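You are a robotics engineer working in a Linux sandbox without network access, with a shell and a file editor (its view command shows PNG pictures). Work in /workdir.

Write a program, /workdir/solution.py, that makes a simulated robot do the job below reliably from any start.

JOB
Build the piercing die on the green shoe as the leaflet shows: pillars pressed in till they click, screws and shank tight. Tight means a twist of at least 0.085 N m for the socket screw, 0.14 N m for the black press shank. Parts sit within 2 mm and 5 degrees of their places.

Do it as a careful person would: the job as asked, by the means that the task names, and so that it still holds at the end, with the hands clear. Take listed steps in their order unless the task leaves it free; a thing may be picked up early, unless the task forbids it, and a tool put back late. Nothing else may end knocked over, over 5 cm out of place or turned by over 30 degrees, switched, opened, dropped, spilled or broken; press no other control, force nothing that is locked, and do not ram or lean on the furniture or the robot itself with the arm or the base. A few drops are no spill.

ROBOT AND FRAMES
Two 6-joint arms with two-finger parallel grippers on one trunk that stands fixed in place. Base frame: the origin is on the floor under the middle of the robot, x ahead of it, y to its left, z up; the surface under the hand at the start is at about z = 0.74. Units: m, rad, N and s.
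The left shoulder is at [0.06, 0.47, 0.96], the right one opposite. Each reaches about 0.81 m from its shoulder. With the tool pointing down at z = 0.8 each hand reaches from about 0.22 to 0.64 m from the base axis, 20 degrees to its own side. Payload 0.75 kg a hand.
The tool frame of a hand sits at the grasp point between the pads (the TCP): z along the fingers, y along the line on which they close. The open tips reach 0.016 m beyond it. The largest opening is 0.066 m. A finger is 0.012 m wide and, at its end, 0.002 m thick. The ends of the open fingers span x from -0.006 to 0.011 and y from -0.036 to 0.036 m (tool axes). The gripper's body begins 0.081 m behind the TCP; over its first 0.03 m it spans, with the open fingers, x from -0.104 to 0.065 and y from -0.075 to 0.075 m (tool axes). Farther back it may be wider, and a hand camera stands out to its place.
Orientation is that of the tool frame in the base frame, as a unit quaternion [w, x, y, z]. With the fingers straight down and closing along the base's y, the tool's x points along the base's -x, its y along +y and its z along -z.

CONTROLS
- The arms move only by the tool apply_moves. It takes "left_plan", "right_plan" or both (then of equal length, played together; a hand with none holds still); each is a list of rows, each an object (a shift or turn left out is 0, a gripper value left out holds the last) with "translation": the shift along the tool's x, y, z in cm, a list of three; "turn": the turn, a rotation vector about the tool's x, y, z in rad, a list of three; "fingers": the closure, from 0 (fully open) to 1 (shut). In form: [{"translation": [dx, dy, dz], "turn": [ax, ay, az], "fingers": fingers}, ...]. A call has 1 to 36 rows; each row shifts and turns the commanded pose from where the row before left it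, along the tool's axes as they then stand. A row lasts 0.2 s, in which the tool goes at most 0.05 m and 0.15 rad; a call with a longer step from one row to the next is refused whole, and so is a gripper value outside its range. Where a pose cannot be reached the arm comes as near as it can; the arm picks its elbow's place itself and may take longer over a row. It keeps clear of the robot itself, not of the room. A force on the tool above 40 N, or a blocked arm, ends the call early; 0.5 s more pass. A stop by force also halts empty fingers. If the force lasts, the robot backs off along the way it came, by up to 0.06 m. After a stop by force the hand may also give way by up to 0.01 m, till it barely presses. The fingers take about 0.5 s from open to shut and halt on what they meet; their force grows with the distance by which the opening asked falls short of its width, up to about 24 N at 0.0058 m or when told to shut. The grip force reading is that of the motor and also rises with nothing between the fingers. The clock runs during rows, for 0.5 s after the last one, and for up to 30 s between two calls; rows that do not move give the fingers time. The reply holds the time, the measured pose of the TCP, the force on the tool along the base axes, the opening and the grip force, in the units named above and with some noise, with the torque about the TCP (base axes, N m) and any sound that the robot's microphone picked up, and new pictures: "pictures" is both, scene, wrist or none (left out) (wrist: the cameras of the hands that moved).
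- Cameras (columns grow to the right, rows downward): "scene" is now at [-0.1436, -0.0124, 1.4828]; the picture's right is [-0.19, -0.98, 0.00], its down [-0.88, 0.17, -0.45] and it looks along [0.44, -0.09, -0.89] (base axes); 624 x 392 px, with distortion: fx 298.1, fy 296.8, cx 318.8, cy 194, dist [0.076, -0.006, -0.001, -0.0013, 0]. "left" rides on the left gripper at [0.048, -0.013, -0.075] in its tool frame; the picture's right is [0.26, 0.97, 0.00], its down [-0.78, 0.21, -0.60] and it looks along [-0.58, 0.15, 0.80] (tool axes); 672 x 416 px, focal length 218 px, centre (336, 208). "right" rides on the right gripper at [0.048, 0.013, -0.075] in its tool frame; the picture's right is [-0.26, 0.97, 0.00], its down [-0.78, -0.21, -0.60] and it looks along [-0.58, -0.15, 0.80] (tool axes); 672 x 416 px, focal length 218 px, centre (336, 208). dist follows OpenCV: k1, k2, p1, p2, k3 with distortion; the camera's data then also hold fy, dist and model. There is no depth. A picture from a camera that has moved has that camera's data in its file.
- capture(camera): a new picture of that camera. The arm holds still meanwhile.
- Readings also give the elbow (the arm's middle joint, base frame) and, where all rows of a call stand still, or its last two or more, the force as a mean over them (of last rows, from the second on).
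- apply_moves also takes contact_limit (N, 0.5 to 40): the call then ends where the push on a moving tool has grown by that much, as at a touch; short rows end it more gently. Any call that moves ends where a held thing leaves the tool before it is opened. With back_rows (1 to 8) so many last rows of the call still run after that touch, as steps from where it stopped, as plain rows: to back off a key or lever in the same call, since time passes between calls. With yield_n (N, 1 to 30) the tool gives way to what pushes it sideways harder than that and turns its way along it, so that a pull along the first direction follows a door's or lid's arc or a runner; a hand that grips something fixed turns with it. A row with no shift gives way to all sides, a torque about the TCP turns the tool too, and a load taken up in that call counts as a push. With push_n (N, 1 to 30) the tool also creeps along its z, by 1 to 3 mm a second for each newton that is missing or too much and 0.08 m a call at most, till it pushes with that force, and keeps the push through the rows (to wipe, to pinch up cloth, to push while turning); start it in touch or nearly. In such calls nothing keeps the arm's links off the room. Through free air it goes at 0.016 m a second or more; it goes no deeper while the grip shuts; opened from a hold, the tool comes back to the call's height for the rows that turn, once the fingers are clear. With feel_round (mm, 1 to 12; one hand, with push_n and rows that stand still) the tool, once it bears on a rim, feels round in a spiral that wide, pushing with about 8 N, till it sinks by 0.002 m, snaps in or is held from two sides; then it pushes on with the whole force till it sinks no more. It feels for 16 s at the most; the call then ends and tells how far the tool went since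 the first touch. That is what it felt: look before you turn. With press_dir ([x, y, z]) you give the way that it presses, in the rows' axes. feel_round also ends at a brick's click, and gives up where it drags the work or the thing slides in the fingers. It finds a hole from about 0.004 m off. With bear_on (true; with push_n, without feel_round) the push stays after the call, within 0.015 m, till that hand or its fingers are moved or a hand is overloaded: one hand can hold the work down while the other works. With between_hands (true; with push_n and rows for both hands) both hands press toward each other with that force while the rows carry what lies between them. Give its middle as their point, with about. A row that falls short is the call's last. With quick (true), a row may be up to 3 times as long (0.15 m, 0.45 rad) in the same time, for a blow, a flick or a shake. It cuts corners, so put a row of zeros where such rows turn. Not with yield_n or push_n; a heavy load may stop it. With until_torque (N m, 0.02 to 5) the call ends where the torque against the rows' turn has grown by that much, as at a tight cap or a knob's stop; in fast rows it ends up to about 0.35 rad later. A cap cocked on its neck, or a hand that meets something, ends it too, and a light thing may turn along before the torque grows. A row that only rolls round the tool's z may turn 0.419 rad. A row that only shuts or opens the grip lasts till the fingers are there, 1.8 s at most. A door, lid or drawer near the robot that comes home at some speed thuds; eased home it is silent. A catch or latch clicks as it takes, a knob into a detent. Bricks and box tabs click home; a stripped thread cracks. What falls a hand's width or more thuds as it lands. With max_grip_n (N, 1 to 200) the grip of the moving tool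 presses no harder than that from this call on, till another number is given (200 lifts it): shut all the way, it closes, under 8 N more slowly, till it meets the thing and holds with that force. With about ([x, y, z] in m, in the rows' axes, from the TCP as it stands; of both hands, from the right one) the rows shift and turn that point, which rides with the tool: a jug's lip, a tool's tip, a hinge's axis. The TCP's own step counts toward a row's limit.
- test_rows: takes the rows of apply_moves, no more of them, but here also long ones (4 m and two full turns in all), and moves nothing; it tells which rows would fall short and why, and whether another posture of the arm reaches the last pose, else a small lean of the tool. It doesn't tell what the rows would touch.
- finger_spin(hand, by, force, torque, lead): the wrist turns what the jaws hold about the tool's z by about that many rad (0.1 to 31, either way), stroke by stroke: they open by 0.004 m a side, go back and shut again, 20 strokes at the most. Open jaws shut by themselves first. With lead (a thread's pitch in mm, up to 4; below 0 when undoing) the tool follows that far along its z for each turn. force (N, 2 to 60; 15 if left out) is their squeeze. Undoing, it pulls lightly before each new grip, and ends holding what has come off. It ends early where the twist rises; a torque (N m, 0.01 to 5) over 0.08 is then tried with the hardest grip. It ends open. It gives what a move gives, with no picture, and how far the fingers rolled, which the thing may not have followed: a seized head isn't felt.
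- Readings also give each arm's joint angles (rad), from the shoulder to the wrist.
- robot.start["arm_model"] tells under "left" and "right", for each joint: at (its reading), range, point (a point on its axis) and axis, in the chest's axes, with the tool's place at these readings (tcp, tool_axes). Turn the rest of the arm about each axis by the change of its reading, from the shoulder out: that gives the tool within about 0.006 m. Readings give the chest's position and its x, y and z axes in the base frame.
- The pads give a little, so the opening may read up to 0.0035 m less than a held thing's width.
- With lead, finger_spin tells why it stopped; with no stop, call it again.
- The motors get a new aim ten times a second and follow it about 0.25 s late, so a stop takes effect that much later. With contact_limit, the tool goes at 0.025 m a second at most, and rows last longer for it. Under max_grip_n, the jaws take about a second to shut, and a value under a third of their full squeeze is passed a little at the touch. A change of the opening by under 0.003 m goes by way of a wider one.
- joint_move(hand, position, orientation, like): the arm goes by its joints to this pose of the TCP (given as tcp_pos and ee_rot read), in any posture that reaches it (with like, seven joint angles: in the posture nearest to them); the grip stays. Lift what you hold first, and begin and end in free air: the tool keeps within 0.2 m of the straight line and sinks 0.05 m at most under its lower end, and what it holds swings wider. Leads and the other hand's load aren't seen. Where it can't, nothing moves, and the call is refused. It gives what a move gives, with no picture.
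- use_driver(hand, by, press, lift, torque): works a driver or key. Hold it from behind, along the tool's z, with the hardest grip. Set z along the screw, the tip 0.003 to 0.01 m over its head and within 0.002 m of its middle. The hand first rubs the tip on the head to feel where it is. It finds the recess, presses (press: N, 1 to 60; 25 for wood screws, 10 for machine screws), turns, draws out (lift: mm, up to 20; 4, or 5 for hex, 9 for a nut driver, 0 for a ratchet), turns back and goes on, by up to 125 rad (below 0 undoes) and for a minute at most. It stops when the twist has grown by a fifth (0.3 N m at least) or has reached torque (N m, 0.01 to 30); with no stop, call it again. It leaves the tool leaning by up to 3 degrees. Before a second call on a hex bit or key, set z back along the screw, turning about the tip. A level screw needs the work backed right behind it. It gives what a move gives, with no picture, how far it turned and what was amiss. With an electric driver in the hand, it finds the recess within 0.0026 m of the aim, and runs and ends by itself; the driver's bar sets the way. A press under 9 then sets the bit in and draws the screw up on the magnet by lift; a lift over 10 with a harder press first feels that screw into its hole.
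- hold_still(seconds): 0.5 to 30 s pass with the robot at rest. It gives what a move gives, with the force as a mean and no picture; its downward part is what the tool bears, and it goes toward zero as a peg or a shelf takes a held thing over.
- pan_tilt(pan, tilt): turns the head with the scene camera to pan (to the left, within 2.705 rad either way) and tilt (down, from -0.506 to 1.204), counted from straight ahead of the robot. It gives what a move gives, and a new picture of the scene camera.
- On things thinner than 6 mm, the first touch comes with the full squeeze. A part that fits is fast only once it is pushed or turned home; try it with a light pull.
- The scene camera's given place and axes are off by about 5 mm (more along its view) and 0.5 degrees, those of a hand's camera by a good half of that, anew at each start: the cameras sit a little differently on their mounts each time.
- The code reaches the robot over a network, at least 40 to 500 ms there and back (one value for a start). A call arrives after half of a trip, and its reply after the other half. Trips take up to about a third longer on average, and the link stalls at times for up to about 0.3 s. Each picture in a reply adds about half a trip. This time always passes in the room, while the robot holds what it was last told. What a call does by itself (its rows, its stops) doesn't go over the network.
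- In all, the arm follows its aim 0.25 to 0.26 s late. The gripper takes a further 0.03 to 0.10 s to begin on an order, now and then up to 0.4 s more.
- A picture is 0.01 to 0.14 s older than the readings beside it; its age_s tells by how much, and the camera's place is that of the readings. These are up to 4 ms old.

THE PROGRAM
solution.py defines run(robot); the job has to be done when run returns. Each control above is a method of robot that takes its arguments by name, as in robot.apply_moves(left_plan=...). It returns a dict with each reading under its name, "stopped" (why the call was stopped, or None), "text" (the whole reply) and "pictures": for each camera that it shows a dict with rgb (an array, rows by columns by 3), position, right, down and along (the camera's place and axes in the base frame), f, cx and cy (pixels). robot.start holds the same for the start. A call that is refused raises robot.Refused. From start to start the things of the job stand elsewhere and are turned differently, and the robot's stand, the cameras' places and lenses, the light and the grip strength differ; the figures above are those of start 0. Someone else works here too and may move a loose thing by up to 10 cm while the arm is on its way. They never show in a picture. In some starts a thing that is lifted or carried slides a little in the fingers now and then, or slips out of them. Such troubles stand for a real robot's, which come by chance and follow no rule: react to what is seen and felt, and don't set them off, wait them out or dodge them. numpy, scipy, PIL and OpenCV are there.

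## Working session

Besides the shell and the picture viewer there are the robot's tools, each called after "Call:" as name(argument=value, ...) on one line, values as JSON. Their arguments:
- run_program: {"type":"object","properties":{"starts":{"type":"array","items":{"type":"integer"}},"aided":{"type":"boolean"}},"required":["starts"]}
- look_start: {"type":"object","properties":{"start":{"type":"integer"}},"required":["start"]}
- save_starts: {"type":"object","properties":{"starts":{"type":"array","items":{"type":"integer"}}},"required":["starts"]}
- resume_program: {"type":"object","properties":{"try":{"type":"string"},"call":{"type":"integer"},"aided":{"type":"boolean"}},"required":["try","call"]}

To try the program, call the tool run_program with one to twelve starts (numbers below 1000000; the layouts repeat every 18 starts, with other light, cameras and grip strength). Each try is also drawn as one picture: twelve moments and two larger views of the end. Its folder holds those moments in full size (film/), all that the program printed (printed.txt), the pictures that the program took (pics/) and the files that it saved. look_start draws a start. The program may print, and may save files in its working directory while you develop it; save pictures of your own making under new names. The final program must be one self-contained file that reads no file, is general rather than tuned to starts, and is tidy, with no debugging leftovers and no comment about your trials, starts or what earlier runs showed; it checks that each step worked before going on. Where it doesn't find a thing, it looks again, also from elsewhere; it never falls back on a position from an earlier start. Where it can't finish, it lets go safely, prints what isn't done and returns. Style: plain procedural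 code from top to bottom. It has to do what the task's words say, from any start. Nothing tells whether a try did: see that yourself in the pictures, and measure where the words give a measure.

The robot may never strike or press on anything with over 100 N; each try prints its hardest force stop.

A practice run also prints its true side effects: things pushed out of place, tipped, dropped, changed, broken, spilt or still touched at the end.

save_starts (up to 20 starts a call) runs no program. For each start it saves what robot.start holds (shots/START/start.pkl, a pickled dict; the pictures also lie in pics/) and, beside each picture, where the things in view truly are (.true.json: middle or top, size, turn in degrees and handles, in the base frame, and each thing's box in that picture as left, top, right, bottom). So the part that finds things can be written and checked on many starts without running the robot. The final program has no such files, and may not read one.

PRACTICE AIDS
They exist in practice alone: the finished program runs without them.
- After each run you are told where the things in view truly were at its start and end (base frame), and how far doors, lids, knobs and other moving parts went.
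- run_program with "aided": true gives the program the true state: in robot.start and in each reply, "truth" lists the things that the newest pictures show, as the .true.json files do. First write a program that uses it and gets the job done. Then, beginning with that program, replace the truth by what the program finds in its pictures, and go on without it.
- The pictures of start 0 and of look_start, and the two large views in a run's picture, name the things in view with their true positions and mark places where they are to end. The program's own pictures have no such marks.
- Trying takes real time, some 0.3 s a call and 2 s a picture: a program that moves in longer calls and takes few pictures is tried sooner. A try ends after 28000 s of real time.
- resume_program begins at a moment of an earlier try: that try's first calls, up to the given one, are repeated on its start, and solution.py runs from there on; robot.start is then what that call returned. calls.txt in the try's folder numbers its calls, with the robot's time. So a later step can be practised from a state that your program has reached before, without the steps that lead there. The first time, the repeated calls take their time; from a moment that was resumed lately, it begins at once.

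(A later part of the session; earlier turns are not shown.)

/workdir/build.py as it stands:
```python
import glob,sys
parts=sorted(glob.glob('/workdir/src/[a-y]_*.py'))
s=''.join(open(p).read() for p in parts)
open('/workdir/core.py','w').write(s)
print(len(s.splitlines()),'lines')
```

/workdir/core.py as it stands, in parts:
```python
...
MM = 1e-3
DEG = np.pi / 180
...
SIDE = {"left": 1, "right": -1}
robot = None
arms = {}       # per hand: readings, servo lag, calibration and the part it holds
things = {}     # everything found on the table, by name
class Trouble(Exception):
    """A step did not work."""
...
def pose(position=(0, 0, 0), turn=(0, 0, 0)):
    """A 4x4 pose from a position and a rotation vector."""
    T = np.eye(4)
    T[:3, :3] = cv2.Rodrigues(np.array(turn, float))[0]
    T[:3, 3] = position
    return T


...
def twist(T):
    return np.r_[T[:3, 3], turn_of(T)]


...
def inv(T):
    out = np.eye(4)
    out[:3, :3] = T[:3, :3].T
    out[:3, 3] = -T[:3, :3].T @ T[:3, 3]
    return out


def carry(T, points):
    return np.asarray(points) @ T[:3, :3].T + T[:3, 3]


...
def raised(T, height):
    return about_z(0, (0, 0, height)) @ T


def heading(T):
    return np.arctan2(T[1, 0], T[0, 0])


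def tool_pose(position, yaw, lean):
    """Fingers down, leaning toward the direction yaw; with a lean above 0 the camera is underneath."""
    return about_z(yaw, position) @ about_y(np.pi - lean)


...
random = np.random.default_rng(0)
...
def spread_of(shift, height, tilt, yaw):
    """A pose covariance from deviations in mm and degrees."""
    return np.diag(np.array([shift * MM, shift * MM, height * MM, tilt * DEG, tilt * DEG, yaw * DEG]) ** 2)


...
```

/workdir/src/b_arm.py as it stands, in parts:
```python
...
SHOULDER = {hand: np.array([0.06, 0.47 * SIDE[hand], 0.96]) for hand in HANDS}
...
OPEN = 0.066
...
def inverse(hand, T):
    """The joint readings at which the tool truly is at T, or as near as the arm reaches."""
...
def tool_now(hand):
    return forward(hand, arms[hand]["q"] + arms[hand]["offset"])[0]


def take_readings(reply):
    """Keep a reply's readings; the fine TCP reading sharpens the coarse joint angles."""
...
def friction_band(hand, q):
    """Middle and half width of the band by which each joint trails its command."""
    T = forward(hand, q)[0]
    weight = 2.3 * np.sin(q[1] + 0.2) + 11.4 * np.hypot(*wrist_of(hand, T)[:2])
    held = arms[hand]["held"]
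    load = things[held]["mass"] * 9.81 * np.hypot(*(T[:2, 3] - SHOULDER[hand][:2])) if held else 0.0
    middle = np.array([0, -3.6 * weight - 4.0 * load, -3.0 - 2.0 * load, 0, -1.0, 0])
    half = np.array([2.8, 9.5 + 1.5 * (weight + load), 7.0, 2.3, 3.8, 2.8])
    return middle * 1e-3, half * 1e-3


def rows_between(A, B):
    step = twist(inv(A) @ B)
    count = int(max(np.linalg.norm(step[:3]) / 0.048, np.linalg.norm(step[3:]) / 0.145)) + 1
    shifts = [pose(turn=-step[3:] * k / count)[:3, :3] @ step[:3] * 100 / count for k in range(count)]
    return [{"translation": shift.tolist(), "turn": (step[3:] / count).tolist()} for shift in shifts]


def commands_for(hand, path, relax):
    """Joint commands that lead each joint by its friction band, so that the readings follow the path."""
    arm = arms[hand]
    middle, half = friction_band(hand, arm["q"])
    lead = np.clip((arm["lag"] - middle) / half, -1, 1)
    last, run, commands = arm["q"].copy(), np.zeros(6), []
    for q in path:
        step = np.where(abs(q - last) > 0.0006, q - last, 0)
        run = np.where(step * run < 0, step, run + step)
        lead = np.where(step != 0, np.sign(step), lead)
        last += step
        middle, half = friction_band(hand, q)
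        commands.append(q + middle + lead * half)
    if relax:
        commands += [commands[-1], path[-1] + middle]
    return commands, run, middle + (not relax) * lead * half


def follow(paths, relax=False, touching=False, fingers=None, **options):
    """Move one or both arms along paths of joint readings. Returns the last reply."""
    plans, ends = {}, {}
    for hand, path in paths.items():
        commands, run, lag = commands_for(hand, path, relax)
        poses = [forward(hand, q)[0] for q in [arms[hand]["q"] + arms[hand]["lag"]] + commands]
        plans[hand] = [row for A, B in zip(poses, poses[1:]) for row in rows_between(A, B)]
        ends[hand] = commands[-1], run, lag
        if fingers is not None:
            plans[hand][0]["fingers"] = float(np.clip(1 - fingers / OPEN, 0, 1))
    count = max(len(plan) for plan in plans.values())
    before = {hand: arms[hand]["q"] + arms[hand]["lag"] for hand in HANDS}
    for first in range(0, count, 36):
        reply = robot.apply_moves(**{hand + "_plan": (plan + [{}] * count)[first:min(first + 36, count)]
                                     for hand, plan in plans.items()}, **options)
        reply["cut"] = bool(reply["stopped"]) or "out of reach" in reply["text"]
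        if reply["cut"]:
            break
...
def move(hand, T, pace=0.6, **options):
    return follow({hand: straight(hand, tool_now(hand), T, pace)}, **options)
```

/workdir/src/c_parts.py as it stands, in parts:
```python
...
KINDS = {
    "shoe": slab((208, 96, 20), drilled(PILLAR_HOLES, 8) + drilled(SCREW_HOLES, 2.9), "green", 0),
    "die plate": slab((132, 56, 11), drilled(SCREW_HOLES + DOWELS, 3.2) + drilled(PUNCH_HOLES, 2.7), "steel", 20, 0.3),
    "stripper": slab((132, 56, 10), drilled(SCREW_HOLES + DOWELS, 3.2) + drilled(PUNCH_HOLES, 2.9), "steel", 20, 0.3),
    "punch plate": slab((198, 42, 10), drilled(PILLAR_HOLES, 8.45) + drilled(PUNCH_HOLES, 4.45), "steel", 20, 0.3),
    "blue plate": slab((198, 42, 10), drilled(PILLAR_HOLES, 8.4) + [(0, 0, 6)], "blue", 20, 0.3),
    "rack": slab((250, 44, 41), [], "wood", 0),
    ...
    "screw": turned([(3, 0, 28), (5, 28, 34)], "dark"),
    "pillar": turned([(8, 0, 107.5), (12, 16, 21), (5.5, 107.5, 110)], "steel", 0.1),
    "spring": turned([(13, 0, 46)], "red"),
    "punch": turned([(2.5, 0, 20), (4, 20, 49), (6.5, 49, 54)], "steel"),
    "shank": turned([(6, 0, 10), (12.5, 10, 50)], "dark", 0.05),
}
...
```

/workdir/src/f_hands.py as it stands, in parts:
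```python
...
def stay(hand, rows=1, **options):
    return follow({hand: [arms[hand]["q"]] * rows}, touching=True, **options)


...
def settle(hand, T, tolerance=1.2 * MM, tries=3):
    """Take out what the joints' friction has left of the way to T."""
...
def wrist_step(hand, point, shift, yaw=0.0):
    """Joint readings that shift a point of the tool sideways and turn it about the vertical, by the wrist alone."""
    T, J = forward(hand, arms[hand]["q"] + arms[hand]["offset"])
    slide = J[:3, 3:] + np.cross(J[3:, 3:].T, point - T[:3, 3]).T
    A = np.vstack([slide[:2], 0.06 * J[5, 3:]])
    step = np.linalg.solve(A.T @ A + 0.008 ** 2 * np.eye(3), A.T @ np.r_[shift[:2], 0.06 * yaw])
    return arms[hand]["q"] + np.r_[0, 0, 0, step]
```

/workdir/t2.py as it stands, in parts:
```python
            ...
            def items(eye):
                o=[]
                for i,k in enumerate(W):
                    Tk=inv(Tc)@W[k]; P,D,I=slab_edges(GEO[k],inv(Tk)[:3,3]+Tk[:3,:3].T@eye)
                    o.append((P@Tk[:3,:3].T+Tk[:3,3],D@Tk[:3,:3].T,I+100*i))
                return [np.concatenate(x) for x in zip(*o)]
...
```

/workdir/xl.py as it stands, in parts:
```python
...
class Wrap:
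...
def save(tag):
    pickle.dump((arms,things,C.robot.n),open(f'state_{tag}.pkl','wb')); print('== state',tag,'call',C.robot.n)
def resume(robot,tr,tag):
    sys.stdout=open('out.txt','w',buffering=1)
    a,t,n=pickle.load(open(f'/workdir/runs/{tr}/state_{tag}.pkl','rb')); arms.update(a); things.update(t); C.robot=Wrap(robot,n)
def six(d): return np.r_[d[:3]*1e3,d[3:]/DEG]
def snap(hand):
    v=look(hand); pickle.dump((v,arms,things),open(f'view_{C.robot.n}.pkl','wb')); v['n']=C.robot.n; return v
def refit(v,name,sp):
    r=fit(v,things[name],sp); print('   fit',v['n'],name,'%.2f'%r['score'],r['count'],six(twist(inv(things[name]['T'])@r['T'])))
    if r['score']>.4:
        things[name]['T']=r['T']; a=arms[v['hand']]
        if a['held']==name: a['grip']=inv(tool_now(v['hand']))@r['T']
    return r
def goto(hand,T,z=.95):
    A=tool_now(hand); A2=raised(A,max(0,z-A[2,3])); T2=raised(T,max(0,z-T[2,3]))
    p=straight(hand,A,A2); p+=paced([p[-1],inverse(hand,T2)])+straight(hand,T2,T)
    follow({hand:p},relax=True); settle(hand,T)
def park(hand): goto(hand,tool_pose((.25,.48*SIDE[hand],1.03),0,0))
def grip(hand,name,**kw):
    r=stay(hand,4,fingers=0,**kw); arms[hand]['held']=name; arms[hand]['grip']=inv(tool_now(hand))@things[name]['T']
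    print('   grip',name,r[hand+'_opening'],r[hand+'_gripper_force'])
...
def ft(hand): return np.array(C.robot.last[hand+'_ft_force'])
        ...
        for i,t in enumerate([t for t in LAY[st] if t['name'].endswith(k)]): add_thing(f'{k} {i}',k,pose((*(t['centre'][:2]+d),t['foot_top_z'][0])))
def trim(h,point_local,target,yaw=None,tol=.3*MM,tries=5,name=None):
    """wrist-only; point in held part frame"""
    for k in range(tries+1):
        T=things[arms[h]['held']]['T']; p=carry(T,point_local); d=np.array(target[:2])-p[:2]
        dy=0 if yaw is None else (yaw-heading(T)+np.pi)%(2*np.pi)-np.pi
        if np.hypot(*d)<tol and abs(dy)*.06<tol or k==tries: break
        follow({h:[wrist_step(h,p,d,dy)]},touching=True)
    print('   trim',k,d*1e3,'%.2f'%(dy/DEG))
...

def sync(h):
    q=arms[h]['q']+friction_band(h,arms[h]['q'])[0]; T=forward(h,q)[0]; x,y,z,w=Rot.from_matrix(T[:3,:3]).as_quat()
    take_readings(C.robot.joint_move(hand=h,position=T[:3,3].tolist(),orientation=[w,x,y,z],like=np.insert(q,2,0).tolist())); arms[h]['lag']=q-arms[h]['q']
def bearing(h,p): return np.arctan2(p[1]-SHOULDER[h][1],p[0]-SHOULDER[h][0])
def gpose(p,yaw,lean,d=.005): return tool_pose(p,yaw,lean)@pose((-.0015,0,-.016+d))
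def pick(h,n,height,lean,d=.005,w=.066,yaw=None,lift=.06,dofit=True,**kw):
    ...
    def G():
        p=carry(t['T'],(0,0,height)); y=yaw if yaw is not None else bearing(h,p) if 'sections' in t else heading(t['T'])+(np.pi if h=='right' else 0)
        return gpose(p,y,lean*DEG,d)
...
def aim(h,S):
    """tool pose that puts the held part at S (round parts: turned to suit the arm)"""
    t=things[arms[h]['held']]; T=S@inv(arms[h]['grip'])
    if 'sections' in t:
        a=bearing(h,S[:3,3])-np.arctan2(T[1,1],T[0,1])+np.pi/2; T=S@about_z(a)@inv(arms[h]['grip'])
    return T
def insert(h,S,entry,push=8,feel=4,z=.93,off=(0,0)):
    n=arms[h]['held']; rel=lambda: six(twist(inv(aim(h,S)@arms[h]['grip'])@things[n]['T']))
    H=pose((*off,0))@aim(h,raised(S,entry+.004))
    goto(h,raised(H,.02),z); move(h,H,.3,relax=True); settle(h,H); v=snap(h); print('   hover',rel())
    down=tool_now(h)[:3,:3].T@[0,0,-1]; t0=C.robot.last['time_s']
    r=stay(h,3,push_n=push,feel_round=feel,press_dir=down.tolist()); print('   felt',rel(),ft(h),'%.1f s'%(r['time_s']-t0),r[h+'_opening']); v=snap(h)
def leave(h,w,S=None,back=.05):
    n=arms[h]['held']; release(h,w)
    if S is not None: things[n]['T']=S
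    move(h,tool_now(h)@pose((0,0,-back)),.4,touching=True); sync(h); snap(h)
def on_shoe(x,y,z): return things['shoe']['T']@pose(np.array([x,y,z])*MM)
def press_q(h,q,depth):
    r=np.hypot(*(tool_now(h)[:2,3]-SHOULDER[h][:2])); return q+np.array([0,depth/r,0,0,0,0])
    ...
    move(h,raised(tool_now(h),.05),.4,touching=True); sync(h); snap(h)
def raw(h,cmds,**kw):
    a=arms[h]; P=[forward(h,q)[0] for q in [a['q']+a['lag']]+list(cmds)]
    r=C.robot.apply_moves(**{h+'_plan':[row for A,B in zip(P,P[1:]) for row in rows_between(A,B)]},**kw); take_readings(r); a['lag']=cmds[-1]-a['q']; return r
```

```bash
cd /workdir && python - <<'E'
s=open('src/b_arm.py').read()
s=s.replace('''    middle = np.array([0, -3.6 * weight - 4.0 * load, -3.0 - 2.0 * load, 0, -1.0, 0])
    half = np.array([2.8, 9.5 + 1.5 * (weight + load), 7.0, 2.3, 3.8, 2.8])
''','''    middle = np.array([0, -3.6 * weight - 5.2 * load, -3.0 - 2.3 * load, 0, -1.0, 0])
    half = np.array([2.8, 9.5 + 1.5 * weight + 2.0 * load, 7.0, 2.8, 3.8, 3.2])
''')
s=s.replace('def commands_for(hand, path, relax):','def commands_for(hand, path, relax, rub):')
s=s.replace('''        commands.append(q + middle + lead * half)
''','''        commands.append(q + middle + lead * half + np.sign(step) * rub * np.array([0, 0, 0, 8, 5, 10]) * 1e-3)
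''')
s=s.replace('def follow(paths, relax=False, touching=False, fingers=None, **options):','def follow(paths, relax=False, touching=False, rub=0.0, fingers=None, **options):')
s=s.replace('commands_for(hand, path, relax)\n        poses','commands_for(hand, path, relax, rub)\n        poses')
open('src/b_arm.py','w').write(s)
s=open('src/c_parts.py').read()
s=s.replace('2.7), "steel", 20, 0.3)','2.7), "steel", 20, 0.6)').replace('2.9), "steel", 20, 0.3)','2.9), "steel", 20, 0.55)').replace('4.45), "steel", 20, 0.3)','4.45), "steel", 20, 0.5)').replace('"blue", 20, 0.3)','"blue", 20, 0.5)').replace('"steel", 0.1)','"steel", 0.17)').replace('"dark", 0.05)','"dark", 0.12)')
open('src/c_parts.py','w').write(s)
s=open('src/f_hands.py').read()
s+='''

def bearing(hand, point):
    return np.arctan2(point[1] - SHOULDER[hand][1], point[0] - SHOULDER[hand][0])


def wrapped(angle):
    return (angle + np.pi) % (2 * np.pi) - np.pi


def sunk(hand, q, depth):
    """Joint readings lower by depth through the shoulder alone, which presses without twisting the hand."""
    return q + [0, depth / np.hypot(*(tool_now(hand)[:2, 3] - SHOULDER[hand][:2])), 0, 0, 0, 0]


def off_aim(hand, aim):
    """Where the foot of the held part is, and the shift and turn that it lacks to its aim."""
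    thing = things[arms[hand]["held"]]
    yaw = 0.0 if "sections" in thing else wrapped(heading(aim) - heading(thing["T"]))
    return thing["T"][:3, 3], aim[:2, 3] - thing["T"][:2, 3], yaw


def trim(hand, aim, tries=2):
    for _ in range(tries):
        foot, shift, yaw = off_aim(hand, aim)
        if np.hypot(*shift) + 0.06 * abs(yaw) < 0.7 * MM:
            break
        follow({hand: [wrist_step(hand, foot, shift, yaw)]}, touching=True)


def stir(hand, aim, reach, press, turns=3):
    """Rub the held part round its aim in a growing spiral while bearing on it lightly."""
    foot, shift, yaw = off_aim(hand, aim)
    sway = 0.0 if "sections" in things[arms[hand]["held"]] else min(reach / 0.2, 0.7 * DEG)
    start, path = random.uniform(0, 2 * np.pi), []
    for k in range(1, 6 * turns + 1):
        share, angle = k / (6 * turns), start + k * np.pi / 3
        circle = reach * share * np.array([np.cos(angle), np.sin(angle)])
        path.append(sunk(hand, wrist_step(hand, foot, shift + circle, yaw + sway * np.sqrt(share) * np.sin(1.4 * k)), press))
    path += [sunk(hand, wrist_step(hand, foot, shift, yaw), press)] * 2
    return follow({hand: path}, touching=True, rub=1.0)


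def dip(hand, depth, **options):
    return follow({hand: [sunk(hand, arms[hand]["q"], depth * share) for share in (0.3, 0.65, 1)]}, touching=True, **options)
'''
open('src/f_hands.py','w').write(s)
s=open('xl.py').read()
a=s.index('def trim(h,point_local'); b=s.index('def raw(') 
a2=s.index('def sync('); a3=s.index('def bearing(h'); a4=s.index('def gpose'); a5=s.index('def insert(h'); a6=s.index('def leave('); a7=s.index('def press_q')
s=s[:a]+s[a2:a3]+s[a4:a5]+s[a6:a7]+'''
def insert(h,S,entry,z=.93,need=.005,tol=.0012,hard=False):
    n=arms[h]['held']; t=things[n]; rnd='sections' in t
    rel=lambda: six(twist(inv(aim(h,S)@arms[h]['grip'])@t['T']))[[0,1,2,3,4,5]]; height=lambda: t['T'][2,3]-S[2,3]
    need=min(need,entry-tol)
    for attempt in range(4):
        H=aim(h,raised(S,entry+.003))
        if not attempt: goto(h,raised(H,.02),z)
        else:
            for k in range(5):
                if height()>entry+.002: break
                stir(h,t['T'].copy(),.001,-.005,1); print('   lift',rel(),ft(h))
            move(h,raised(H,.012),.3,touching=True)
        move(h,H,.3); print('   hover',rel())
        out=S[:2,3]-SHOULDER[h][:2]; gap=max(0,height()-entry); out*=gap*(SHOULDER[h][2]-t['T'][2,3])/(out@out)
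        trim(h,pose((*out,0))@S); print('   trim',rel())
        dip(h,gap+.004); print('   dip',rel(),ft(h))
        stuck=0
        for k in range(30):
            if height()<tol: break
            before=height(); deep=before<entry-need
            if k==0 and before>entry-.002: gain=0
            else:
                step=min(before+.002,.012 if deep else .004)
                if deep: move(h,raised(tool_now(h),-step),.25,touching=True)
                else: dip(h,step)
                gain=(before-height())/min(step,before); print('   low',rel(),ft(h))
            if gain<.4 and height()>tol:
                if hard and deep: break
                stuck+=1
                if stuck>(2 if not deep else 4): break
                stir(h,t['T'].copy() if height()<entry-.0015 else S,.001+.001*stuck,.0025+.0015*stuck*deep,2+stuck); print('   stir',rel(),ft(h))
        if height()<entry-need: break
    else: print('FAILED'); raise Trouble()
    v=snap(h); refit(v,n,spread_of(1.5,1.5,2,1 if not rnd else .01)); print('   seen',rel())
def spin(h,n,top,lead,torque,w,calls=4,d=.005):
    t=things[n]; p=carry(t['T'],(0,0,top)); G=lambda: tool_pose(carry(t['T'],(0,0,top)),bearing(h,p),0)@pose((0,0,-.016+d))
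    goto(h,raised(G(),.03),.9); stay(h,3,fingers=w); v=snap(h); refit(v,n,spread_of(1.5,1.5,.3,.01))
    move(h,G(),.4,relax=True); settle(h,G(),.8*MM); print('   at',six(twist(inv(G())@tool_now(h))))
    for k in range(calls):
        r=C.robot.finger_spin(hand=h,by=31,lead=lead,torque=torque); take_readings(r); print('   spin',r['time_s'],six(twist(inv(G())@tool_now(h))),r[h+'_opening'],r[h+'_wrist_torque'])
        C.robot.capture(camera=h)
        if r['stopped']: break
    arms[h]['lag']=friction_band(h,arms[h]['q'])[0]; stay(h,3,fingers=w)
    move(h,raised(tool_now(h),.05),.4,touching=True); sync(h); v=snap(h); refit(v,n,spread_of(1.5,4,.3,.01))
def check(h,names=('shoe',),back=(-.07,0,.11)):
    p=things['shoe']['T'][:3,3]; b=bearing(h,p); goto(h,tool_pose(p+[0,0,.13],b,25*DEG),.9); v=snap(h)
    for n in names: refit(v,n,spread_of(2,.5,.2,.5 if 'sections' not in things[n] else .01))
'''
open('xl.py','w').write(s)
E
python build.py
cat > solution.py <<'E'
import sys; sys.path.insert(0,'/workdir')
from xl import *
def run(robot):
    resume(robot,'016_start7','b'); h='left'
    for n,t in things.items(): t.update(KINDS[t['kind']])
    S=on_shoe(0,0,20); insert(h,S,.0225,z=.85); leave(h,.066,S); check(h,('shoe','die plate')); save('die')
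    pick(h,'stripper',.0075,10); S=on_shoe(0,0,31); insert(h,S,.0115,z=.87); leave(h,.066,S); check(h,('shoe','stripper')); park(h); save('stripper')
    h='right'
    n='screw 0'; pick(h,n,.031,5,w=.026); S=on_shoe(57,-21,20); insert(h,S,.021); leave(h,.02,S); save('screw0')
    spin(h,n,.0325,1.0,.12,.02,d=.003); park(h); save('spun0')
    h='left'
    n='pillar 1'; pick(h,n,.06,5,d=.012,w=.034,lift=.04); S=on_shoe(-83,0,4); insert(h,S,.016,z=.97,hard=True); save('p')
    for dd in (.008,.012,.016,.02,.025):
        r=dip(h,dd); print(dd,(things[n]['T'][2,3]-S[2,3])*1e3,ft(h))
        if 'click' in r['text']: break
    v=snap(h); refit(v,n,spread_of(1.5,3,2,.01)); leave(h,.034,S,back=.07); check(h,('shoe',n)); save('pillar')
E
```

```text
647 lines
```

Call:
resume_program(try="016_start7", call=23)

```text
start 7: the program ran to its end; ended at 297 s after 127 calls; force stops 0; side effects: none; picture: runs/020_start7/film.png
truly, at the start (base frame, m): bright die plate middle [0.286, 0.296, 0.765], turned -94.0 degrees; black stripper plate middle [0.385, 0.289, 0.765], turned -94.0 degrees; red die spring middle [0.215, 0.253, 0.763], turned 137.0 degrees; red die spring middle [0.282, 0.091, 0.763], turned -173.0 degrees; piercing punch middle [0.5, 0.286, 0.777], turned -97.0 degrees; piercing punch middle [0.496, 0.25, 0.777], turned -97.0 degrees; piercing punch middle [0.492, 0.214, 0.777], turned -97.0 degrees; piercing punch middle [0.488, 0.178, 0.777], turned -97.0 degrees; grey punch plate middle [0.246, -0.229, 0.765], turned -75.0 degrees; blue pressure plate middle [0.333, -0.205, 0.765], turned -75.0 degrees; guide pillar middle [0.512, 0.385, 0.819], turned -97.0 degrees; socket screw middle [0.515, -0.337, 0.757], turned -26.0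 degrees; guide pillar middle [0.506, 0.33, 0.819], turned -97.0 degrees; socket screw middle [0.455, -0.078, 0.757], turned -104.0 degrees; black press shank middle [0.483, -0.025, 0.765], turned 31.0 degrees; green die shoe middle [0.399, 0.05, 0.762], turned -90.0 degrees
truly, at the end (base frame, m): bright die plate middle [0.399, 0.05, 0.767], turned -90.0 degrees; black stripper plate middle [0.399, 0.05, 0.778], turned -90.0 degrees; red die spring middle [0.215, 0.253, 0.763], turned 137.0 degrees; red die spring middle [0.282, 0.091, 0.763], turned -173.0 degrees; piercing punch middle [0.5, 0.286, 0.777], turned -97.0 degrees; piercing punch middle [0.496, 0.25, 0.777], turned -97.0 degrees; piercing punch middle [0.492, 0.214, 0.777], turned -97.0 degrees; piercing punch middle [0.488, 0.178, 0.777], turned -97.0 degrees; grey punch plate middle [0.246, -0.229, 0.765], turned -75.0 degrees; blue pressure plate middle [0.333, -0.205, 0.765], turned -75.0 degrees; guide pillar middle [0.512, 0.385, 0.819], turned -97.0 degrees; socket screw middle [0.378, -0.007, 0.778], turned -139.0 degrees; guide pillar middle [0.399, 0.133, 0.8], turned -124.0 degrees; socket screw middle [0.455, -0.078, 0.757], turned -104.0 degrees; black press shank middle [0.483, -0.025, 0.765], turned 31.0 degrees; green die shoe middle [0.399, 0.05, 0.762], turned -90.0 degrees
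```

```bash
cd /workdir; cat runs/020*/out.txt
```

```text
   hover [ 2.51  1.22 28.21  0.17 -0.54  0.21]
   trim [ 0.72  0.11 26.72 -0.02 -0.06  0.04]
   dip [-0.15 -0.71 19.62 -0.3   0.3  -0.04] [-1.2  1.5 -0.5]
   low [-0.17 -0.5  17.95 -0.16  0.33 -0.1 ] [-0.3  0.5  0.6]
   low [-0.16 -0.5  17.14 -0.16  0.34 -0.09] [ 0.4  0.2 -0.1]
   stir [-0.2  -0.6  13.3  -0.37  0.36 -0.29] [ 2.7 -2.5 -2.3]
   low [ 0.06 -0.87  1.58 -0.53  0.36 -0.4 ] [-2.1  3.9  0.1]
   low [ 0.21 -0.79  0.56 -0.54  0.27 -0.41] [-5.4  7.5  3.3]
   fit 35 die plate 0.88 296 [-0.01  0.04  0.01  0.24 -0.49  0.08]
   seen [ 0.18 -0.61  0.59 -0.21 -0.17 -0.41]
   fit 42 shoe 0.90 194 [-0.07 -0.26  0.12 -0.04  0.01 -0.12]
   fit 42 die plate 0.87 206 [ 0.12 -0.41  0.52  0.05 -0.05 -0.17]
== state die call 42
   fit 45 stripper 0.87 262 [-0.21  0.07 -0.78 -0.04  0.07 -0.06]
   at grasp [-0.04  0.47 -0.64 -0.04  0.04 -0.17]
   grip stripper 0.0559 33.3
   lift [1.8  0.4  3.15] [  0.2   2.1 -13.8]
   fit 53 stripper 0.80 301 [ 0.26  0.43 -0.57  0.04 -0.13 -0.13]
   hover [ 0.48 -0.63 13.96 -0.18  0.04 -0.24]
   trim [ 0.78  0.42 13.47 -0.01 -0.13  0.01]
   dip [ 0.01 -0.25  8.48 -0.09  0.01  0.07] [ 1.  -0.4  0.2]
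   low [-0.22 -0.47  7.29 -0.14  0.08  0.07] [-6.6  7.6  0.6]
   stir [-0.02  0.11  4.97 -0.14  0.08  0.23] [-4.1  4.1 -1.1]
   low [ 0.22  0.04  0.26 -0.15 -0.11 -0.1 ] [-3.3  3.8  5. ]
   fit 64 stripper 0.81 302 [-0.55 -0.01  0.3  -0.42  0.06 -0.03]
   seen [-0.22  0.13  0.57 -0.56 -0.07 -0.13]
   fit 72 shoe 0.91 183 [ 0.18 -0.02  0.22 -0.02 -0.   -0.06]
   fit 72 stripper 0.81 228 [ 0.56  0.1   0.34  0.05  0.02 -0.1 ]
== state stripper call 76
   fit 80 screw 0 0.92 53 [ 2.85  0.39 -0.01 -0.01  0.   -0.  ]
   at grasp [-0.47  0.51 -0.5  -0.17 -0.05 -0.05]
   grip screw 0 0.0086 32.9
   lift [-0.07  0.87 -1.37] [ 1.   1.4 -7.3]
   fit 88 screw 0 0.83 38 [ 0.84 -0.47  0.08 -0.87  0.29 -0.01]
   hover [-0.68 -0.85 24.21  0.06 -0.21  0.05]
   trim [ 0.03 -0.49 21.34  0.29 -0.19 -0.05]
   dip [-1.36 -0.71 15.17  0.11  0.42 -0.04] [ -7.2 -11.3   4.2]
   low [-1.58 -1.1   3.85  0.03  0.67 -0.08] [-2.4 -2.4  4.9]
   low [-1.21 -1.07 -1.56  0.03  0.63 -0.09] [3.  3.7 6. ]
   fit 97 screw 0 0.00 0 [0. 0. 0. 0. 0. 0.]
   seen [-1.14 -0.99 -1.56  0.04  0.62 -0.09]
== state screw0 call 101
   fit 105 screw 0 0.66 32 [-0.45 -0.36 -0.21  0.01 -0.01  0.  ]
   at [ 0.01 -0.56  0.42  0.09  0.15 -0.15]
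   # 108 finger_spin the arm has no room for the strokes ['fingers rolled: 2.67', 'strokes: 5', 'stopped: the arm has no room for the strokes']
   spin 223.2 [  2.84  -1.32   5.47   0.12   1.18 177.81] 0.0089 [-0.28, 0.12, 0.05]
   # 109 capture None ['taken']
   fit 113 screw 0 0.88 32 [ 0.58  0.57 -0.17 -0.01  0.02  0.  ]
== state spun0 call 116
   fit 120 pillar 1 0.73 177 [-1.27  0.35  0.09 -0.04  0.06 -0.  ]
   at grasp [ 0.68 -0.05  0.12  0.1   0.1  -0.1 ]
   grip pillar 1 0.0152 33.3
   lift [-0.77  0.51 -0.02] [ 0.  -0.1 -9.9]
   fit 128 pillar 1 0.72 150 [-0.29 -0.19  0.27 -0.41 -0.76  0.  ]
   hover [-1.36  0.62 17.9  -0.02 -0.    0.03]
   trim [-0.11  0.8  16.84  0.12 -0.25  0.12]
   dip [-1.51  0.61 11.92  0.15  0.18  0.17] [-4.4  3.3  1.8]
   low [-2.53  0.79  8.92  0.22  0.45  0.16] [ 1.2 -1.2  2.8]
   low [-1.81  0.64  0.91  0.22  0.38  0.14] [ 1.7 -2.3  7.2]
   # 137 apply_moves None ['heard: snap']
   fit 137 pillar 1 0.74 138 [ 1.13 -0.43  0.13 -0.38 -1.24 -0.  ]
   seen [-0.28 -0.16  0.52 -0.2  -0.96  0.12]
== state p call 137
0.008 0.5211367324899907 [-4.9  5.8 11.3]
0.012 0.43272563454965773 [-0.9  0.6 16.3]
0.016 0.4377451994381776 [-6.8  8.1 17. ]
0.02 0.41116584860378946 [-6.1  4.3 21.1]
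0.025 -1.4861443448610512 [ 0.1 -0.3 25.4]
   fit 143 pillar 1 0.73 137 [-0.14  0.14  1.97  0.08 -0.05  0.  ]
   fit 150 shoe 0.93 165 [-0.19 -0.08  0.06 -0.03  0.01  0.02]
   fit 150 pillar 1 0.52 42 [ 0.36 -0.73 -0.06  0.01  0.    0.  ]
== state pillar call 150
```

```bash
cd /workdir && cat > solution.py <<'E'
import sys; sys.path.insert(0,'/workdir')
from xl import *
def run(robot):
    resume(robot,'020_start7','screw0'); h='right'; n='screw 0'; t=things[n]; d=.003; top=.0325
    p=carry(t['T'],(0,0,top)); G=lambda a=0: tool_pose(carry(t['T'],(0,0,top)),bearing(h,p)+a,0)@pose((0,0,-.016+d))
    goto(h,raised(G(),.03),.8); stay(h,3,fingers=.02); v=snap(h); refit(v,n,spread_of(1.5,1.5,.3,.01))
    move(h,G(),.4,relax=True); settle(h,G(),.8*MM); save('ready'); print(arms[h]['q'])
    for kw in (dict(by=1,lead=1.),dict(by=3,lead=1.),dict(by=6,lead=1.),dict(by=6),dict(by=6,lead=1.,force=25)):
        r=C.robot.finger_spin(hand=h,**kw); take_readings(r); print(kw,r['time_s'],(tool_now(h)-G())[:3,3]*1e3,r[h+'_joint angles'],r[h+'_opening'],r[h+'_wrist_torque'],r[h+" joints allow a turn about the tool's z of"])
    C.robot.capture(camera='scene')
E
```

```text
(no output)
```

Call:
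resume_program(try="020_start7", call=101)

```text
start 7: the program crashed; ended at 203 s after 9 calls; force stops 0; side effects: none; picture: runs/021_start7/film.png
truly, at the start (base frame, m): bright die plate middle [0.286, 0.296, 0.765], turned -94.0 degrees; black stripper plate middle [0.385, 0.289, 0.765], turned -94.0 degrees; red die spring middle [0.215, 0.253, 0.763], turned 137.0 degrees; red die spring middle [0.282, 0.091, 0.763], turned -173.0 degrees; piercing punch middle [0.5, 0.286, 0.777], turned -97.0 degrees; piercing punch middle [0.496, 0.25, 0.777], turned -97.0 degrees; piercing punch middle [0.492, 0.214, 0.777], turned -97.0 degrees; piercing punch middle [0.488, 0.178, 0.777], turned -97.0 degrees; grey punch plate middle [0.246, -0.229, 0.765], turned -75.0 degrees; blue pressure plate middle [0.333, -0.205, 0.765], turned -75.0 degrees; guide pillar middle [0.512, 0.385, 0.819], turned -97.0 degrees; socket screw middle [0.515, -0.337, 0.757], turned -26.0 degrees; guide pillar middle [0.506, 0.33, 0.819], turned -97.0 degrees; socket screw middle [0.455, -0.078, 0.757], turned -104.0 degrees; black press shank middle [0.483, -0.025, 0.765], turned 31.0 degrees; green die shoe middle [0.399, 0.05, 0.762], turned -90.0 degrees
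truly, at the end (base frame, m): bright die plate middle [0.399, 0.05, 0.767], turned -90.0 degrees; black stripper plate middle [0.399, 0.05, 0.778], turned -90.0 degrees; red die spring middle [0.215, 0.253, 0.763], turned 137.0 degrees; red die spring middle [0.282, 0.091, 0.763], turned -173.0 degrees; piercing punch middle [0.5, 0.286, 0.777], turned -97.0 degrees; piercing punch middle [0.496, 0.25, 0.777], turned -97.0 degrees; piercing punch middle [0.492, 0.214, 0.777], turned -97.0 degrees; piercing punch middle [0.488, 0.178, 0.777], turned -97.0 degrees; grey punch plate middle [0.246, -0.229, 0.765], turned -75.0 degrees; blue pressure plate middle [0.333, -0.205, 0.765], turned -75.0 degrees; guide pillar middle [0.512, 0.385, 0.819], turned -97.0 degrees; socket screw middle [0.378, -0.007, 0.778], turned -38.0 degrees; guide pillar middle [0.506, 0.33, 0.819], turned -97.0 degrees; socket screw middle [0.455, -0.078, 0.757], turned -104.0 degrees; black press shank middle [0.483, -0.025, 0.765], turned 31.0 degrees; green die shoe middle [0.399, 0.05, 0.762], turned -90.0 degrees
Traceback (most recent call last):
  File "solution.py", line 9, in run
    r=C.robot.finger_spin(hand=h,**kw); take_readings(r); print(kw,r['time_s'],(tool_now(h)-G())[:3,3]*1e3,r[h+'_joint angles'],r[h+'_opening'],r[h+'_wrist_torque'],r[h+" joints allow a turn about the tool's z of"])
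                                                                                                                                                                     ~^^^^^^^^^^^^^^^^^^^^^^^^^^^^^^^^^^^^^^^^^^^^^^^^
KeyError: "right joints allow a turn about the tool's z of"
```

```bash
cd /workdir; cat runs/021*/out.txt
```

```text
   fit 105 screw 0 0.70 32 [-0.28 -0.53 -0.24  0.01 -0.    0.  ]
== state ready call 109
[ 0.97  0.94  0.92 -0.02  1.31 -0.03]
   # 110 finger_spin None ['fingers rolled: 0.995', 'strokes: 1']
```

```bash
cd /workdir && sed -i "s/,r\[h+\" joints allow a turn about the tool's z of\"\])/,[l for l in r['text'].split('\\\\n') if 'allow' in l])/" solution.py && tail -3 solution.py
```

```text
    for kw in (dict(by=1,lead=1.),dict(by=3,lead=1.),dict(by=6,lead=1.),dict(by=6),dict(by=6,lead=1.,force=25)):
        r=C.robot.finger_spin(hand=h,**kw); take_readings(r); print(kw,r['time_s'],(tool_now(h)-G())[:3,3]*1e3,r[h+'_joint angles'],r[h+'_opening'],r[h+'_wrist_torque'],[l for l in r['text'].split('\n') if 'allow' in l])
    C.robot.capture(camera='scene')
```

Call:
resume_program(try="020_start7", call=101)

```text
start 7: the program ran to its end; ended at 297 s after 14 calls; force stops 0; side effects: pd screw0 is still touched; picture: runs/022_start7/film.png
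truly, at the start (base frame, m): bright die plate middle [0.286, 0.296, 0.765], turned -94.0 degrees; black stripper plate middle [0.385, 0.289, 0.765], turned -94.0 degrees; red die spring middle [0.215, 0.253, 0.763], turned 137.0 degrees; red die spring middle [0.282, 0.091, 0.763], turned -173.0 degrees; piercing punch middle [0.5, 0.286, 0.777], turned -97.0 degrees; piercing punch middle [0.496, 0.25, 0.777], turned -97.0 degrees; piercing punch middle [0.492, 0.214, 0.777], turned -97.0 degrees; piercing punch middle [0.488, 0.178, 0.777], turned -97.0 degrees; grey punch plate middle [0.246, -0.229, 0.765], turned -75.0 degrees; blue pressure plate middle [0.333, -0.205, 0.765], turned -75.0 degrees; guide pillar middle [0.512, 0.385, 0.819], turned -97.0 degrees; socket screw middle [0.515, -0.337, 0.757], turned -26.0 degrees; guide pillar middle [0.506, 0.33, 0.819], turned -97.0 degrees; socket screw middle [0.455, -0.078, 0.757], turned -104.0 degrees; black press shank middle [0.483, -0.025, 0.765], turned 31.0 degrees; green die shoe middle [0.399, 0.05, 0.762], turned -90.0 degrees
truly, at the end (base frame, m): bright die plate middle [0.399, 0.049, 0.767], turned -90.0 degrees; black stripper plate middle [0.399, 0.049, 0.778], turned -90.0 degrees; red die spring middle [0.215, 0.253, 0.763], turned 137.0 degrees; red die spring middle [0.282, 0.091, 0.763], turned -173.0 degrees; piercing punch middle [0.5, 0.286, 0.777], turned -97.0 degrees; piercing punch middle [0.496, 0.25, 0.777], turned -97.0 degrees; piercing punch middle [0.492, 0.214, 0.777], turned -97.0 degrees; piercing punch middle [0.488, 0.178, 0.777], turned -97.0 degrees; grey punch plate middle [0.246, -0.229, 0.765], turned -75.0 degrees; blue pressure plate middle [0.333,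 -0.205, 0.765], turned -75.0 degrees; guide pillar middle [0.512, 0.385, 0.819], turned -97.0 degrees; socket screw middle [0.378, -0.007, 0.778], turned -149.0 degrees; guide pillar middle [0.506, 0.33, 0.819], turned -97.0 degrees; socket screw middle [0.455, -0.078, 0.757], turned -104.0 degrees; black press shank middle [0.483, -0.025, 0.765], turned 31.0 degrees; green die shoe middle [0.399, 0.05, 0.762], turned -90.0 degrees
```

```bash
cd /workdir; cat runs/022*/out.txt
```

```text
   fit 105 screw 0 0.72 32 [ 0.54 -0.8  -0.31  0.02  0.01  0.  ]
== state ready call 109
[ 0.97  0.94  0.93 -0.02  1.3  -0.03]
   # 110 finger_spin None ['fingers rolled: 0.995', 'strokes: 1']
{'by': 1, 'lead': 1.0} 203.1 [-0.28  0.69  0.41] [0.967, 0.937, 0.0, 0.923, -0.019, 1.309, 0.967] 0.0157 [-0.24, 0.16, 0.03] []
   # 111 finger_spin the arm has no room for the strokes ['fingers rolled: 1.798', 'strokes: 5', 'stopped: the arm has no room for the strokes']
{'by': 3, 'lead': 1.0} 229.1 [ 0.42 -1.2  -4.45] [0.96, 0.941, 0.0, 0.932, -0.003, 1.3, 3.06] 0.0088 [0.2, -0.25, 0.01] []
   # 112 finger_spin the arm has no room for the strokes ['fingers rolled: 0.052', 'strokes: 3', 'stopped: the arm has no room for the strokes']
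{'by': 6, 'lead': 1.0} 251.1 [-0.77 -3.17 -5.8 ] [0.953, 0.935, 0.0, 0.946, 0.017, 1.293, 3.06] 0.0086 [-0.24, 0.0, 0.01] []
   # 113 finger_spin the arm has no room for the strokes ['fingers rolled: 0.052', 'strokes: 3', 'stopped: the arm has no room for the strokes']
{'by': 6} 274.2 [-0.73 -3.18 -5.48] [0.949, 0.935, 0.0, 0.948, 0.024, 1.292, 3.06] 0.0086 [0.08, -0.19, 0.02] []
   # 114 finger_spin the arm has no room for the strokes ['fingers rolled: 0.052', 'strokes: 3', 'stopped: the arm has no room for the strokes']
{'by': 6, 'lead': 1.0, 'force': 25} 296.8 [-0.64 -3.57 -5.31] [0.942, 0.935, 0.0, 0.946, 0.045, 1.295, 3.06] 0.0086 [-0.3, 0.1, 0.04] []
   # 115 capture None ['taken']
```

```bash
cd /workdir && cat > solution.py <<'E'
import sys; sys.path.insert(0,'/workdir')
from xl import *
def run(robot):
    resume(robot,'020_start7','screw0'); h='right'; n='screw 0'; t=things[n]; d=.003; top=.0325
    p=carry(t['T'],(0,0,top)); G=lambda a=2.6: tool_pose(carry(t['T'],(0,0,top)),bearing(h,p)+a,0)@pose((0,0,-.016+d))
    goto(h,raised(G(),.03),.8); stay(h,3,fingers=.02); v=snap(h); refit(v,n,spread_of(1.5,1.5,.3,.01))
    move(h,G(),.4,relax=True); settle(h,G(),.8*MM); save('ready'); print(arms[h]['q'])
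    for kw in (dict(by=6,lead=1.),dict(by=15,lead=1.),dict(by=15,lead=1.,torque=.11),dict(by=15,lead=1.,torque=.11)):
        r=C.robot.finger_spin(hand=h,**kw); take_readings(r); print(kw,r['time_s'],(tool_now(h)-G())[:3,3]*1e3,r[h+'_joint angles'],r[h+'_opening'],r[h+'_wrist_torque'])
        if r['stopped']: break
    C.robot.capture(camera=h)
E
```

```text
(no output)
```

Call:
resume_program(try="020_start7", call=101)

```text
start 7: the program ran to its end; ended at 229 s after 11 calls; force stops 0; side effects: pd screw0 is still touched; picture: runs/023_start7/film.png
truly, at the start (base frame, m): bright die plate middle [0.286, 0.296, 0.765], turned -94.0 degrees; black stripper plate middle [0.385, 0.289, 0.765], turned -94.0 degrees; red die spring middle [0.215, 0.253, 0.763], turned 137.0 degrees; red die spring middle [0.282, 0.091, 0.763], turned -173.0 degrees; piercing punch middle [0.5, 0.286, 0.777], turned -97.0 degrees; piercing punch middle [0.496, 0.25, 0.777], turned -97.0 degrees; piercing punch middle [0.492, 0.214, 0.777], turned -97.0 degrees; piercing punch middle [0.488, 0.178, 0.777], turned -97.0 degrees; grey punch plate middle [0.246, -0.229, 0.765], turned -75.0 degrees; blue pressure plate middle [0.333, -0.205, 0.765], turned -75.0 degrees; guide pillar middle [0.512, 0.385, 0.819], turned -97.0 degrees; socket screw middle [0.515, -0.337, 0.757], turned -26.0 degrees; guide pillar middle [0.506, 0.33, 0.819], turned -97.0 degrees; socket screw middle [0.455, -0.078, 0.757], turned -104.0 degrees; black press shank middle [0.483, -0.025, 0.765], turned 31.0 degrees; green die shoe middle [0.399, 0.05, 0.762], turned -90.0 degrees
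truly, at the end (base frame, m): bright die plate middle [0.399, 0.05, 0.767], turned -90.0 degrees; black stripper plate middle [0.399, 0.05, 0.778], turned -90.0 degrees; red die spring middle [0.215, 0.253, 0.763], turned 137.0 degrees; red die spring middle [0.282, 0.091, 0.763], turned -173.0 degrees; piercing punch middle [0.5, 0.286, 0.777], turned -97.0 degrees; piercing punch middle [0.496, 0.25, 0.777], turned -97.0 degrees; piercing punch middle [0.492, 0.214, 0.777], turned -97.0 degrees; piercing punch middle [0.488, 0.178, 0.777], turned -97.0 degrees; grey punch plate middle [0.246, -0.229, 0.765], turned -75.0 degrees; blue pressure plate middle [0.333, -0.205, 0.765], turned -75.0 degrees; guide pillar middle [0.512, 0.385, 0.819], turned -97.0 degrees; socket screw middle [0.378, -0.007, 0.778], turned 75.0 degrees; guide pillar middle [0.506, 0.33, 0.819], turned -97.0 degrees; socket screw middle [0.455, -0.078, 0.757], turned -104.0 degrees; black press shank middle [0.483, -0.025, 0.765], turned 31.0 degrees; green die shoe middle [0.399, 0.05, 0.762], turned -90.0 degrees
```

```bash
cd /workdir; cat runs/023*/out.txt
```

```text
   fit 106 screw 0 0.85 32 [-0.15  0.69 -0.2  -0.01 -0.    0.  ]
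== state ready call 110
[ 0.97  0.94  0.92 -0.02  1.31 -2.63]
   # 111 finger_spin the arm has no room for the strokes ['fingers rolled: 5.288', 'strokes: 5', 'stopped: the arm has no room for the strokes']
{'by': 6, 'lead': 1.0} 228.9 [-0.01 -0.31  2.26] [0.958, 0.941, 0.0, 0.908, 0.0, 1.323, 3.061] 0.0084 [-0.32, 0.11, 0.02]
   # 112 capture None ['taken']
```

```bash
cd /workdir && python - <<'E'
s=open('src/b_arm.py').read()
s=s.replace('''    count = int(max(np.linalg.norm(step[:3]) / 0.048, np.linalg.norm(step[3:]) / 0.145)) + 1
''','''    if abs(step[:5]).max() < 1e-6 and abs(step[5]) < 0.419:
        return [{"turn": [0, 0, float(step[5])]}]
    count = int(max(np.linalg.norm(step[:3]) / 0.048, np.linalg.norm(step[3:]) / 0.145)) + 1
''')
s=s.replace('''            plans[hand][0]["fingers"] = float(np.clip(1 - fingers / OPEN, 0, 1))''','''            plans[hand].insert(0, {"fingers": float(np.clip(1 - fingers / OPEN, 0, 1))})''')
open('src/b_arm.py','w').write(s)
s=open('xl.py').read()
a=s.index('def spin('); b=s.index('def check(')
s=s[:a]+'''def roll(h,to,first=None,pace=.4,**kw):
    q=(arms[h]['q'] if first is None else first).copy(); n=int(abs(to-q[5])/pace)+1
    return follow({h:[q]+[np.r_[q[:5],a] for a in np.linspace(q[5],to,n+1)[1:]]},touching=True,**kw)
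def spin(h,n,top,lead,torque,w,cycles=12,d=.003,there=False):
    t=things[n]; s=-SIDE[h]; p=carry(t['T'],(0,0,top)); G=lambda: tool_pose(carry(t['T'],(0,0,top)),bearing(h,p),0)@pose((0,0,-.016+d))
    if not there:
        goto(h,raised(G(),.03),.9); stay(h,1,fingers=w); v=snap(h); refit(v,n,spread_of(1.5,1.5,.3,.01))
        move(h,G(),.4); settle(h,G(),.8*MM); print('   at',six(twist(inv(G())@tool_now(h))))
    z0=t['T'][2,3]
    for k in range(cycles):
        q=inverse(h,G()); q[5]=arms[h]['q'][5]; roll(h,-2.6*s,q,fingers=w); e0=(tool_now(h)-G())[:3,3]*1e3
        if k%3==2: v=snap(h); refit(v,n,spread_of(1,1,.3,.01))
        r=roll(h,2.6*s,sunk(h,arms[h]['q'],.002),fingers=0,until_torque=torque)
        turned=s*arms[h]['q'][5]+2.6; t['T']=raised(t['T'],-lead*turned/6.283)
        print('   stroke %.1f s'%r['time_s'],'%.2f'%turned,e0,(tool_now(h)-G())[:3,3]*1e3,'z %.1f'%((t['T'][2,3]-z0)*1e3),r[h+'_opening'],r[h+'_wrist_torque'][2])
    stay(h,1,fingers=w)
    move(h,raised(tool_now(h),.04),.4,touching=True); sync(h); v=snap(h); refit(v,n,spread_of(1.5,2,.3,.01))
'''+s[b:]
s=s.replace("stay(h,3,fingers=w)","stay(h,1,fingers=w)").replace("stay(hand,4,fingers","stay(hand,1,fingers")
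open('xl.py','w').write(s)
E
python build.py
cat > solution.py <<'E'
import sys; sys.path.insert(0,'/workdir')
from xl import *
def run(robot):
    resume(robot,'020_start7','screw0'); h='right'; n='screw 0'
    spin(h,n,.0315,.001,.08,.02,13); park(h); save('spun')
E
```

```text
649 lines
```

Call:
resume_program(try="020_start7", call=101)

```text
start 7: the program ran to its end; ended at 327 s after 44 calls; force stops 0; side effects: none; picture: runs/024_start7/film.png
truly, at the start (base frame, m): bright die plate middle [0.286, 0.296, 0.765], turned -94.0 degrees; black stripper plate middle [0.385, 0.289, 0.765], turned -94.0 degrees; red die spring middle [0.215, 0.253, 0.763], turned 137.0 degrees; red die spring middle [0.282, 0.091, 0.763], turned -173.0 degrees; piercing punch middle [0.5, 0.286, 0.777], turned -97.0 degrees; piercing punch middle [0.496, 0.25, 0.777], turned -97.0 degrees; piercing punch middle [0.492, 0.214, 0.777], turned -97.0 degrees; piercing punch middle [0.488, 0.178, 0.777], turned -97.0 degrees; grey punch plate middle [0.246, -0.229, 0.765], turned -75.0 degrees; blue pressure plate middle [0.333, -0.205, 0.765], turned -75.0 degrees; guide pillar middle [0.512, 0.385, 0.819], turned -97.0 degrees; socket screw middle [0.515, -0.337, 0.757], turned -26.0 degrees; guide pillar middle [0.506, 0.33, 0.819], turned -97.0 degrees; socket screw middle [0.455, -0.078, 0.757], turned -104.0 degrees; black press shank middle [0.483, -0.025, 0.765], turned 31.0 degrees; green die shoe middle [0.399, 0.05, 0.762], turned -90.0 degrees
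truly, at the end (base frame, m): bright die plate middle [0.401, 0.051, 0.767], turned -90.0 degrees; black stripper plate middle [0.401, 0.051, 0.778], turned -90.0 degrees; red die spring middle [0.215, 0.253, 0.763], turned 137.0 degrees; red die spring middle [0.282, 0.091, 0.763], turned -173.0 degrees; piercing punch middle [0.5, 0.286, 0.777], turned -97.0 degrees; piercing punch middle [0.496, 0.25, 0.777], turned -97.0 degrees; piercing punch middle [0.492, 0.214, 0.777], turned -97.0 degrees; piercing punch middle [0.488, 0.178, 0.777], turned -97.0 degrees; grey punch plate middle [0.246, -0.229, 0.765], turned -75.0 degrees; blue pressure plate middle [0.333, -0.205, 0.765], turned -75.0 degrees; guide pillar middle [0.512, 0.385, 0.819], turned -97.0 degrees; guide pillar middle [0.506, 0.33, 0.819], turned -97.0 degrees; socket screw middle [0.455, -0.078, 0.757], turned -104.0 degrees; black press shank middle [0.483, -0.025, 0.765], turned 31.0 degrees; orange hex key middle [0.439, -0.343, 0.809], turned -96.0 degrees; plate rest middle [0.335, 0.292, 0.75], turned -94.0 degrees
```

```bash
cd /workdir; cat runs/024*/out.txt | cut -c1-260
```

```text
   fit 107 screw 0 0.79 34 [ 0.79 -0.8  -0.49  0.02  0.02  0.  ]
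   at [ 0.27  0.64  0.13 -0.23  0.15 -0.21]
   stroke 206.3 s 5.20 [-0.37 -1.04 -0.05] [ 1.12 -1.16  0.19] z -0.8 0.0087 0.07
   stroke 215.2 s 5.19 [-0.68  0.17 -1.22] [ 0.95 -1.05 -1.28] z -1.7 0.0092 0.07
   fit 115 screw 0 0.83 40 [-0.46  1.23 -0.78 -0.06 -0.03  0.  ]
   stroke 224.6 s 5.19 [-0.46  0.16 -1.77] [ 0.19 -1.43 -0.69] z -3.3 0.0089 0.03
   stroke 235.2 s 5.20 [1.55 3.56 4.53] [5.69 0.46 4.33] z -4.1 0.0 0.03
   # 120 apply_moves stopped in row 5 (right hand): the torque grew by the amount asked; the commanded pose is now the measured one []
   stroke 241.0 s 0.42 [-3.63  0.11 -1.28] [-0.2  -3.8  -1.09] z -4.2 0.0029 -0.11
   fit 122 screw 0 0.26 40 [ 0.18 -1.07  0.68  0.06  0.01 -0.  ]
   stroke 247.3 s 5.18 [ 0.01  2.27 -0.29] [1.99 5.35 5.51] z -5.0 0.0002 0.02
   stroke 256.0 s 5.18 [ 0.79 -0.12  2.38] [ 1.32 -7.6   2.72] z -5.8 0.0082 0.03
   # 127 apply_moves stopped in row 11 (right hand): the torque grew by the amount asked; the commanded pose is now the measured one []
   stroke 263.5 s 2.98 [0.56 4.46 7.31] [-0.73 -1.22  7.13] z -6.3 0.0076 -0.03
   fit 129 screw 0 0.88 38 [-0.8  -0.08  0.04  0.02 -0.04 -0.  ]
   stroke 273.2 s 5.19 [0.69 0.88 3.01] [ 1.98 -0.05  4.79] z -7.1 0.0087 0.0
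   stroke 282.8 s 5.19 [ 1.54  4.82 10.39] [ 2.05  5.62 11.75] z -7.9 0.0 -0.03
   stroke 292.5 s 5.18 [ 1.47 -0.36  7.7 ] [ 1.79 -0.35  7.64] z -8.7 0.0078 0.06
   fit 136 screw 0 0.94 19 [-0.03 -0.33  0.06  0.02 -0.   -0.  ]
   stroke 303.2 s 5.19 [ 1.94  4.42 11.54] [ 2.1   5.28 12.04] z -9.5 0.0 0.0
   stroke 312.4 s 5.19 [1.62 0.62 8.01] [ 2.04 -0.18  8.42] z -10.3 0.0075 0.05
   fit 143 screw 0 0.84 16 [-0.4   1.84 -0.57 -0.04 -0.01  0.  ]
== state spun call 145
```

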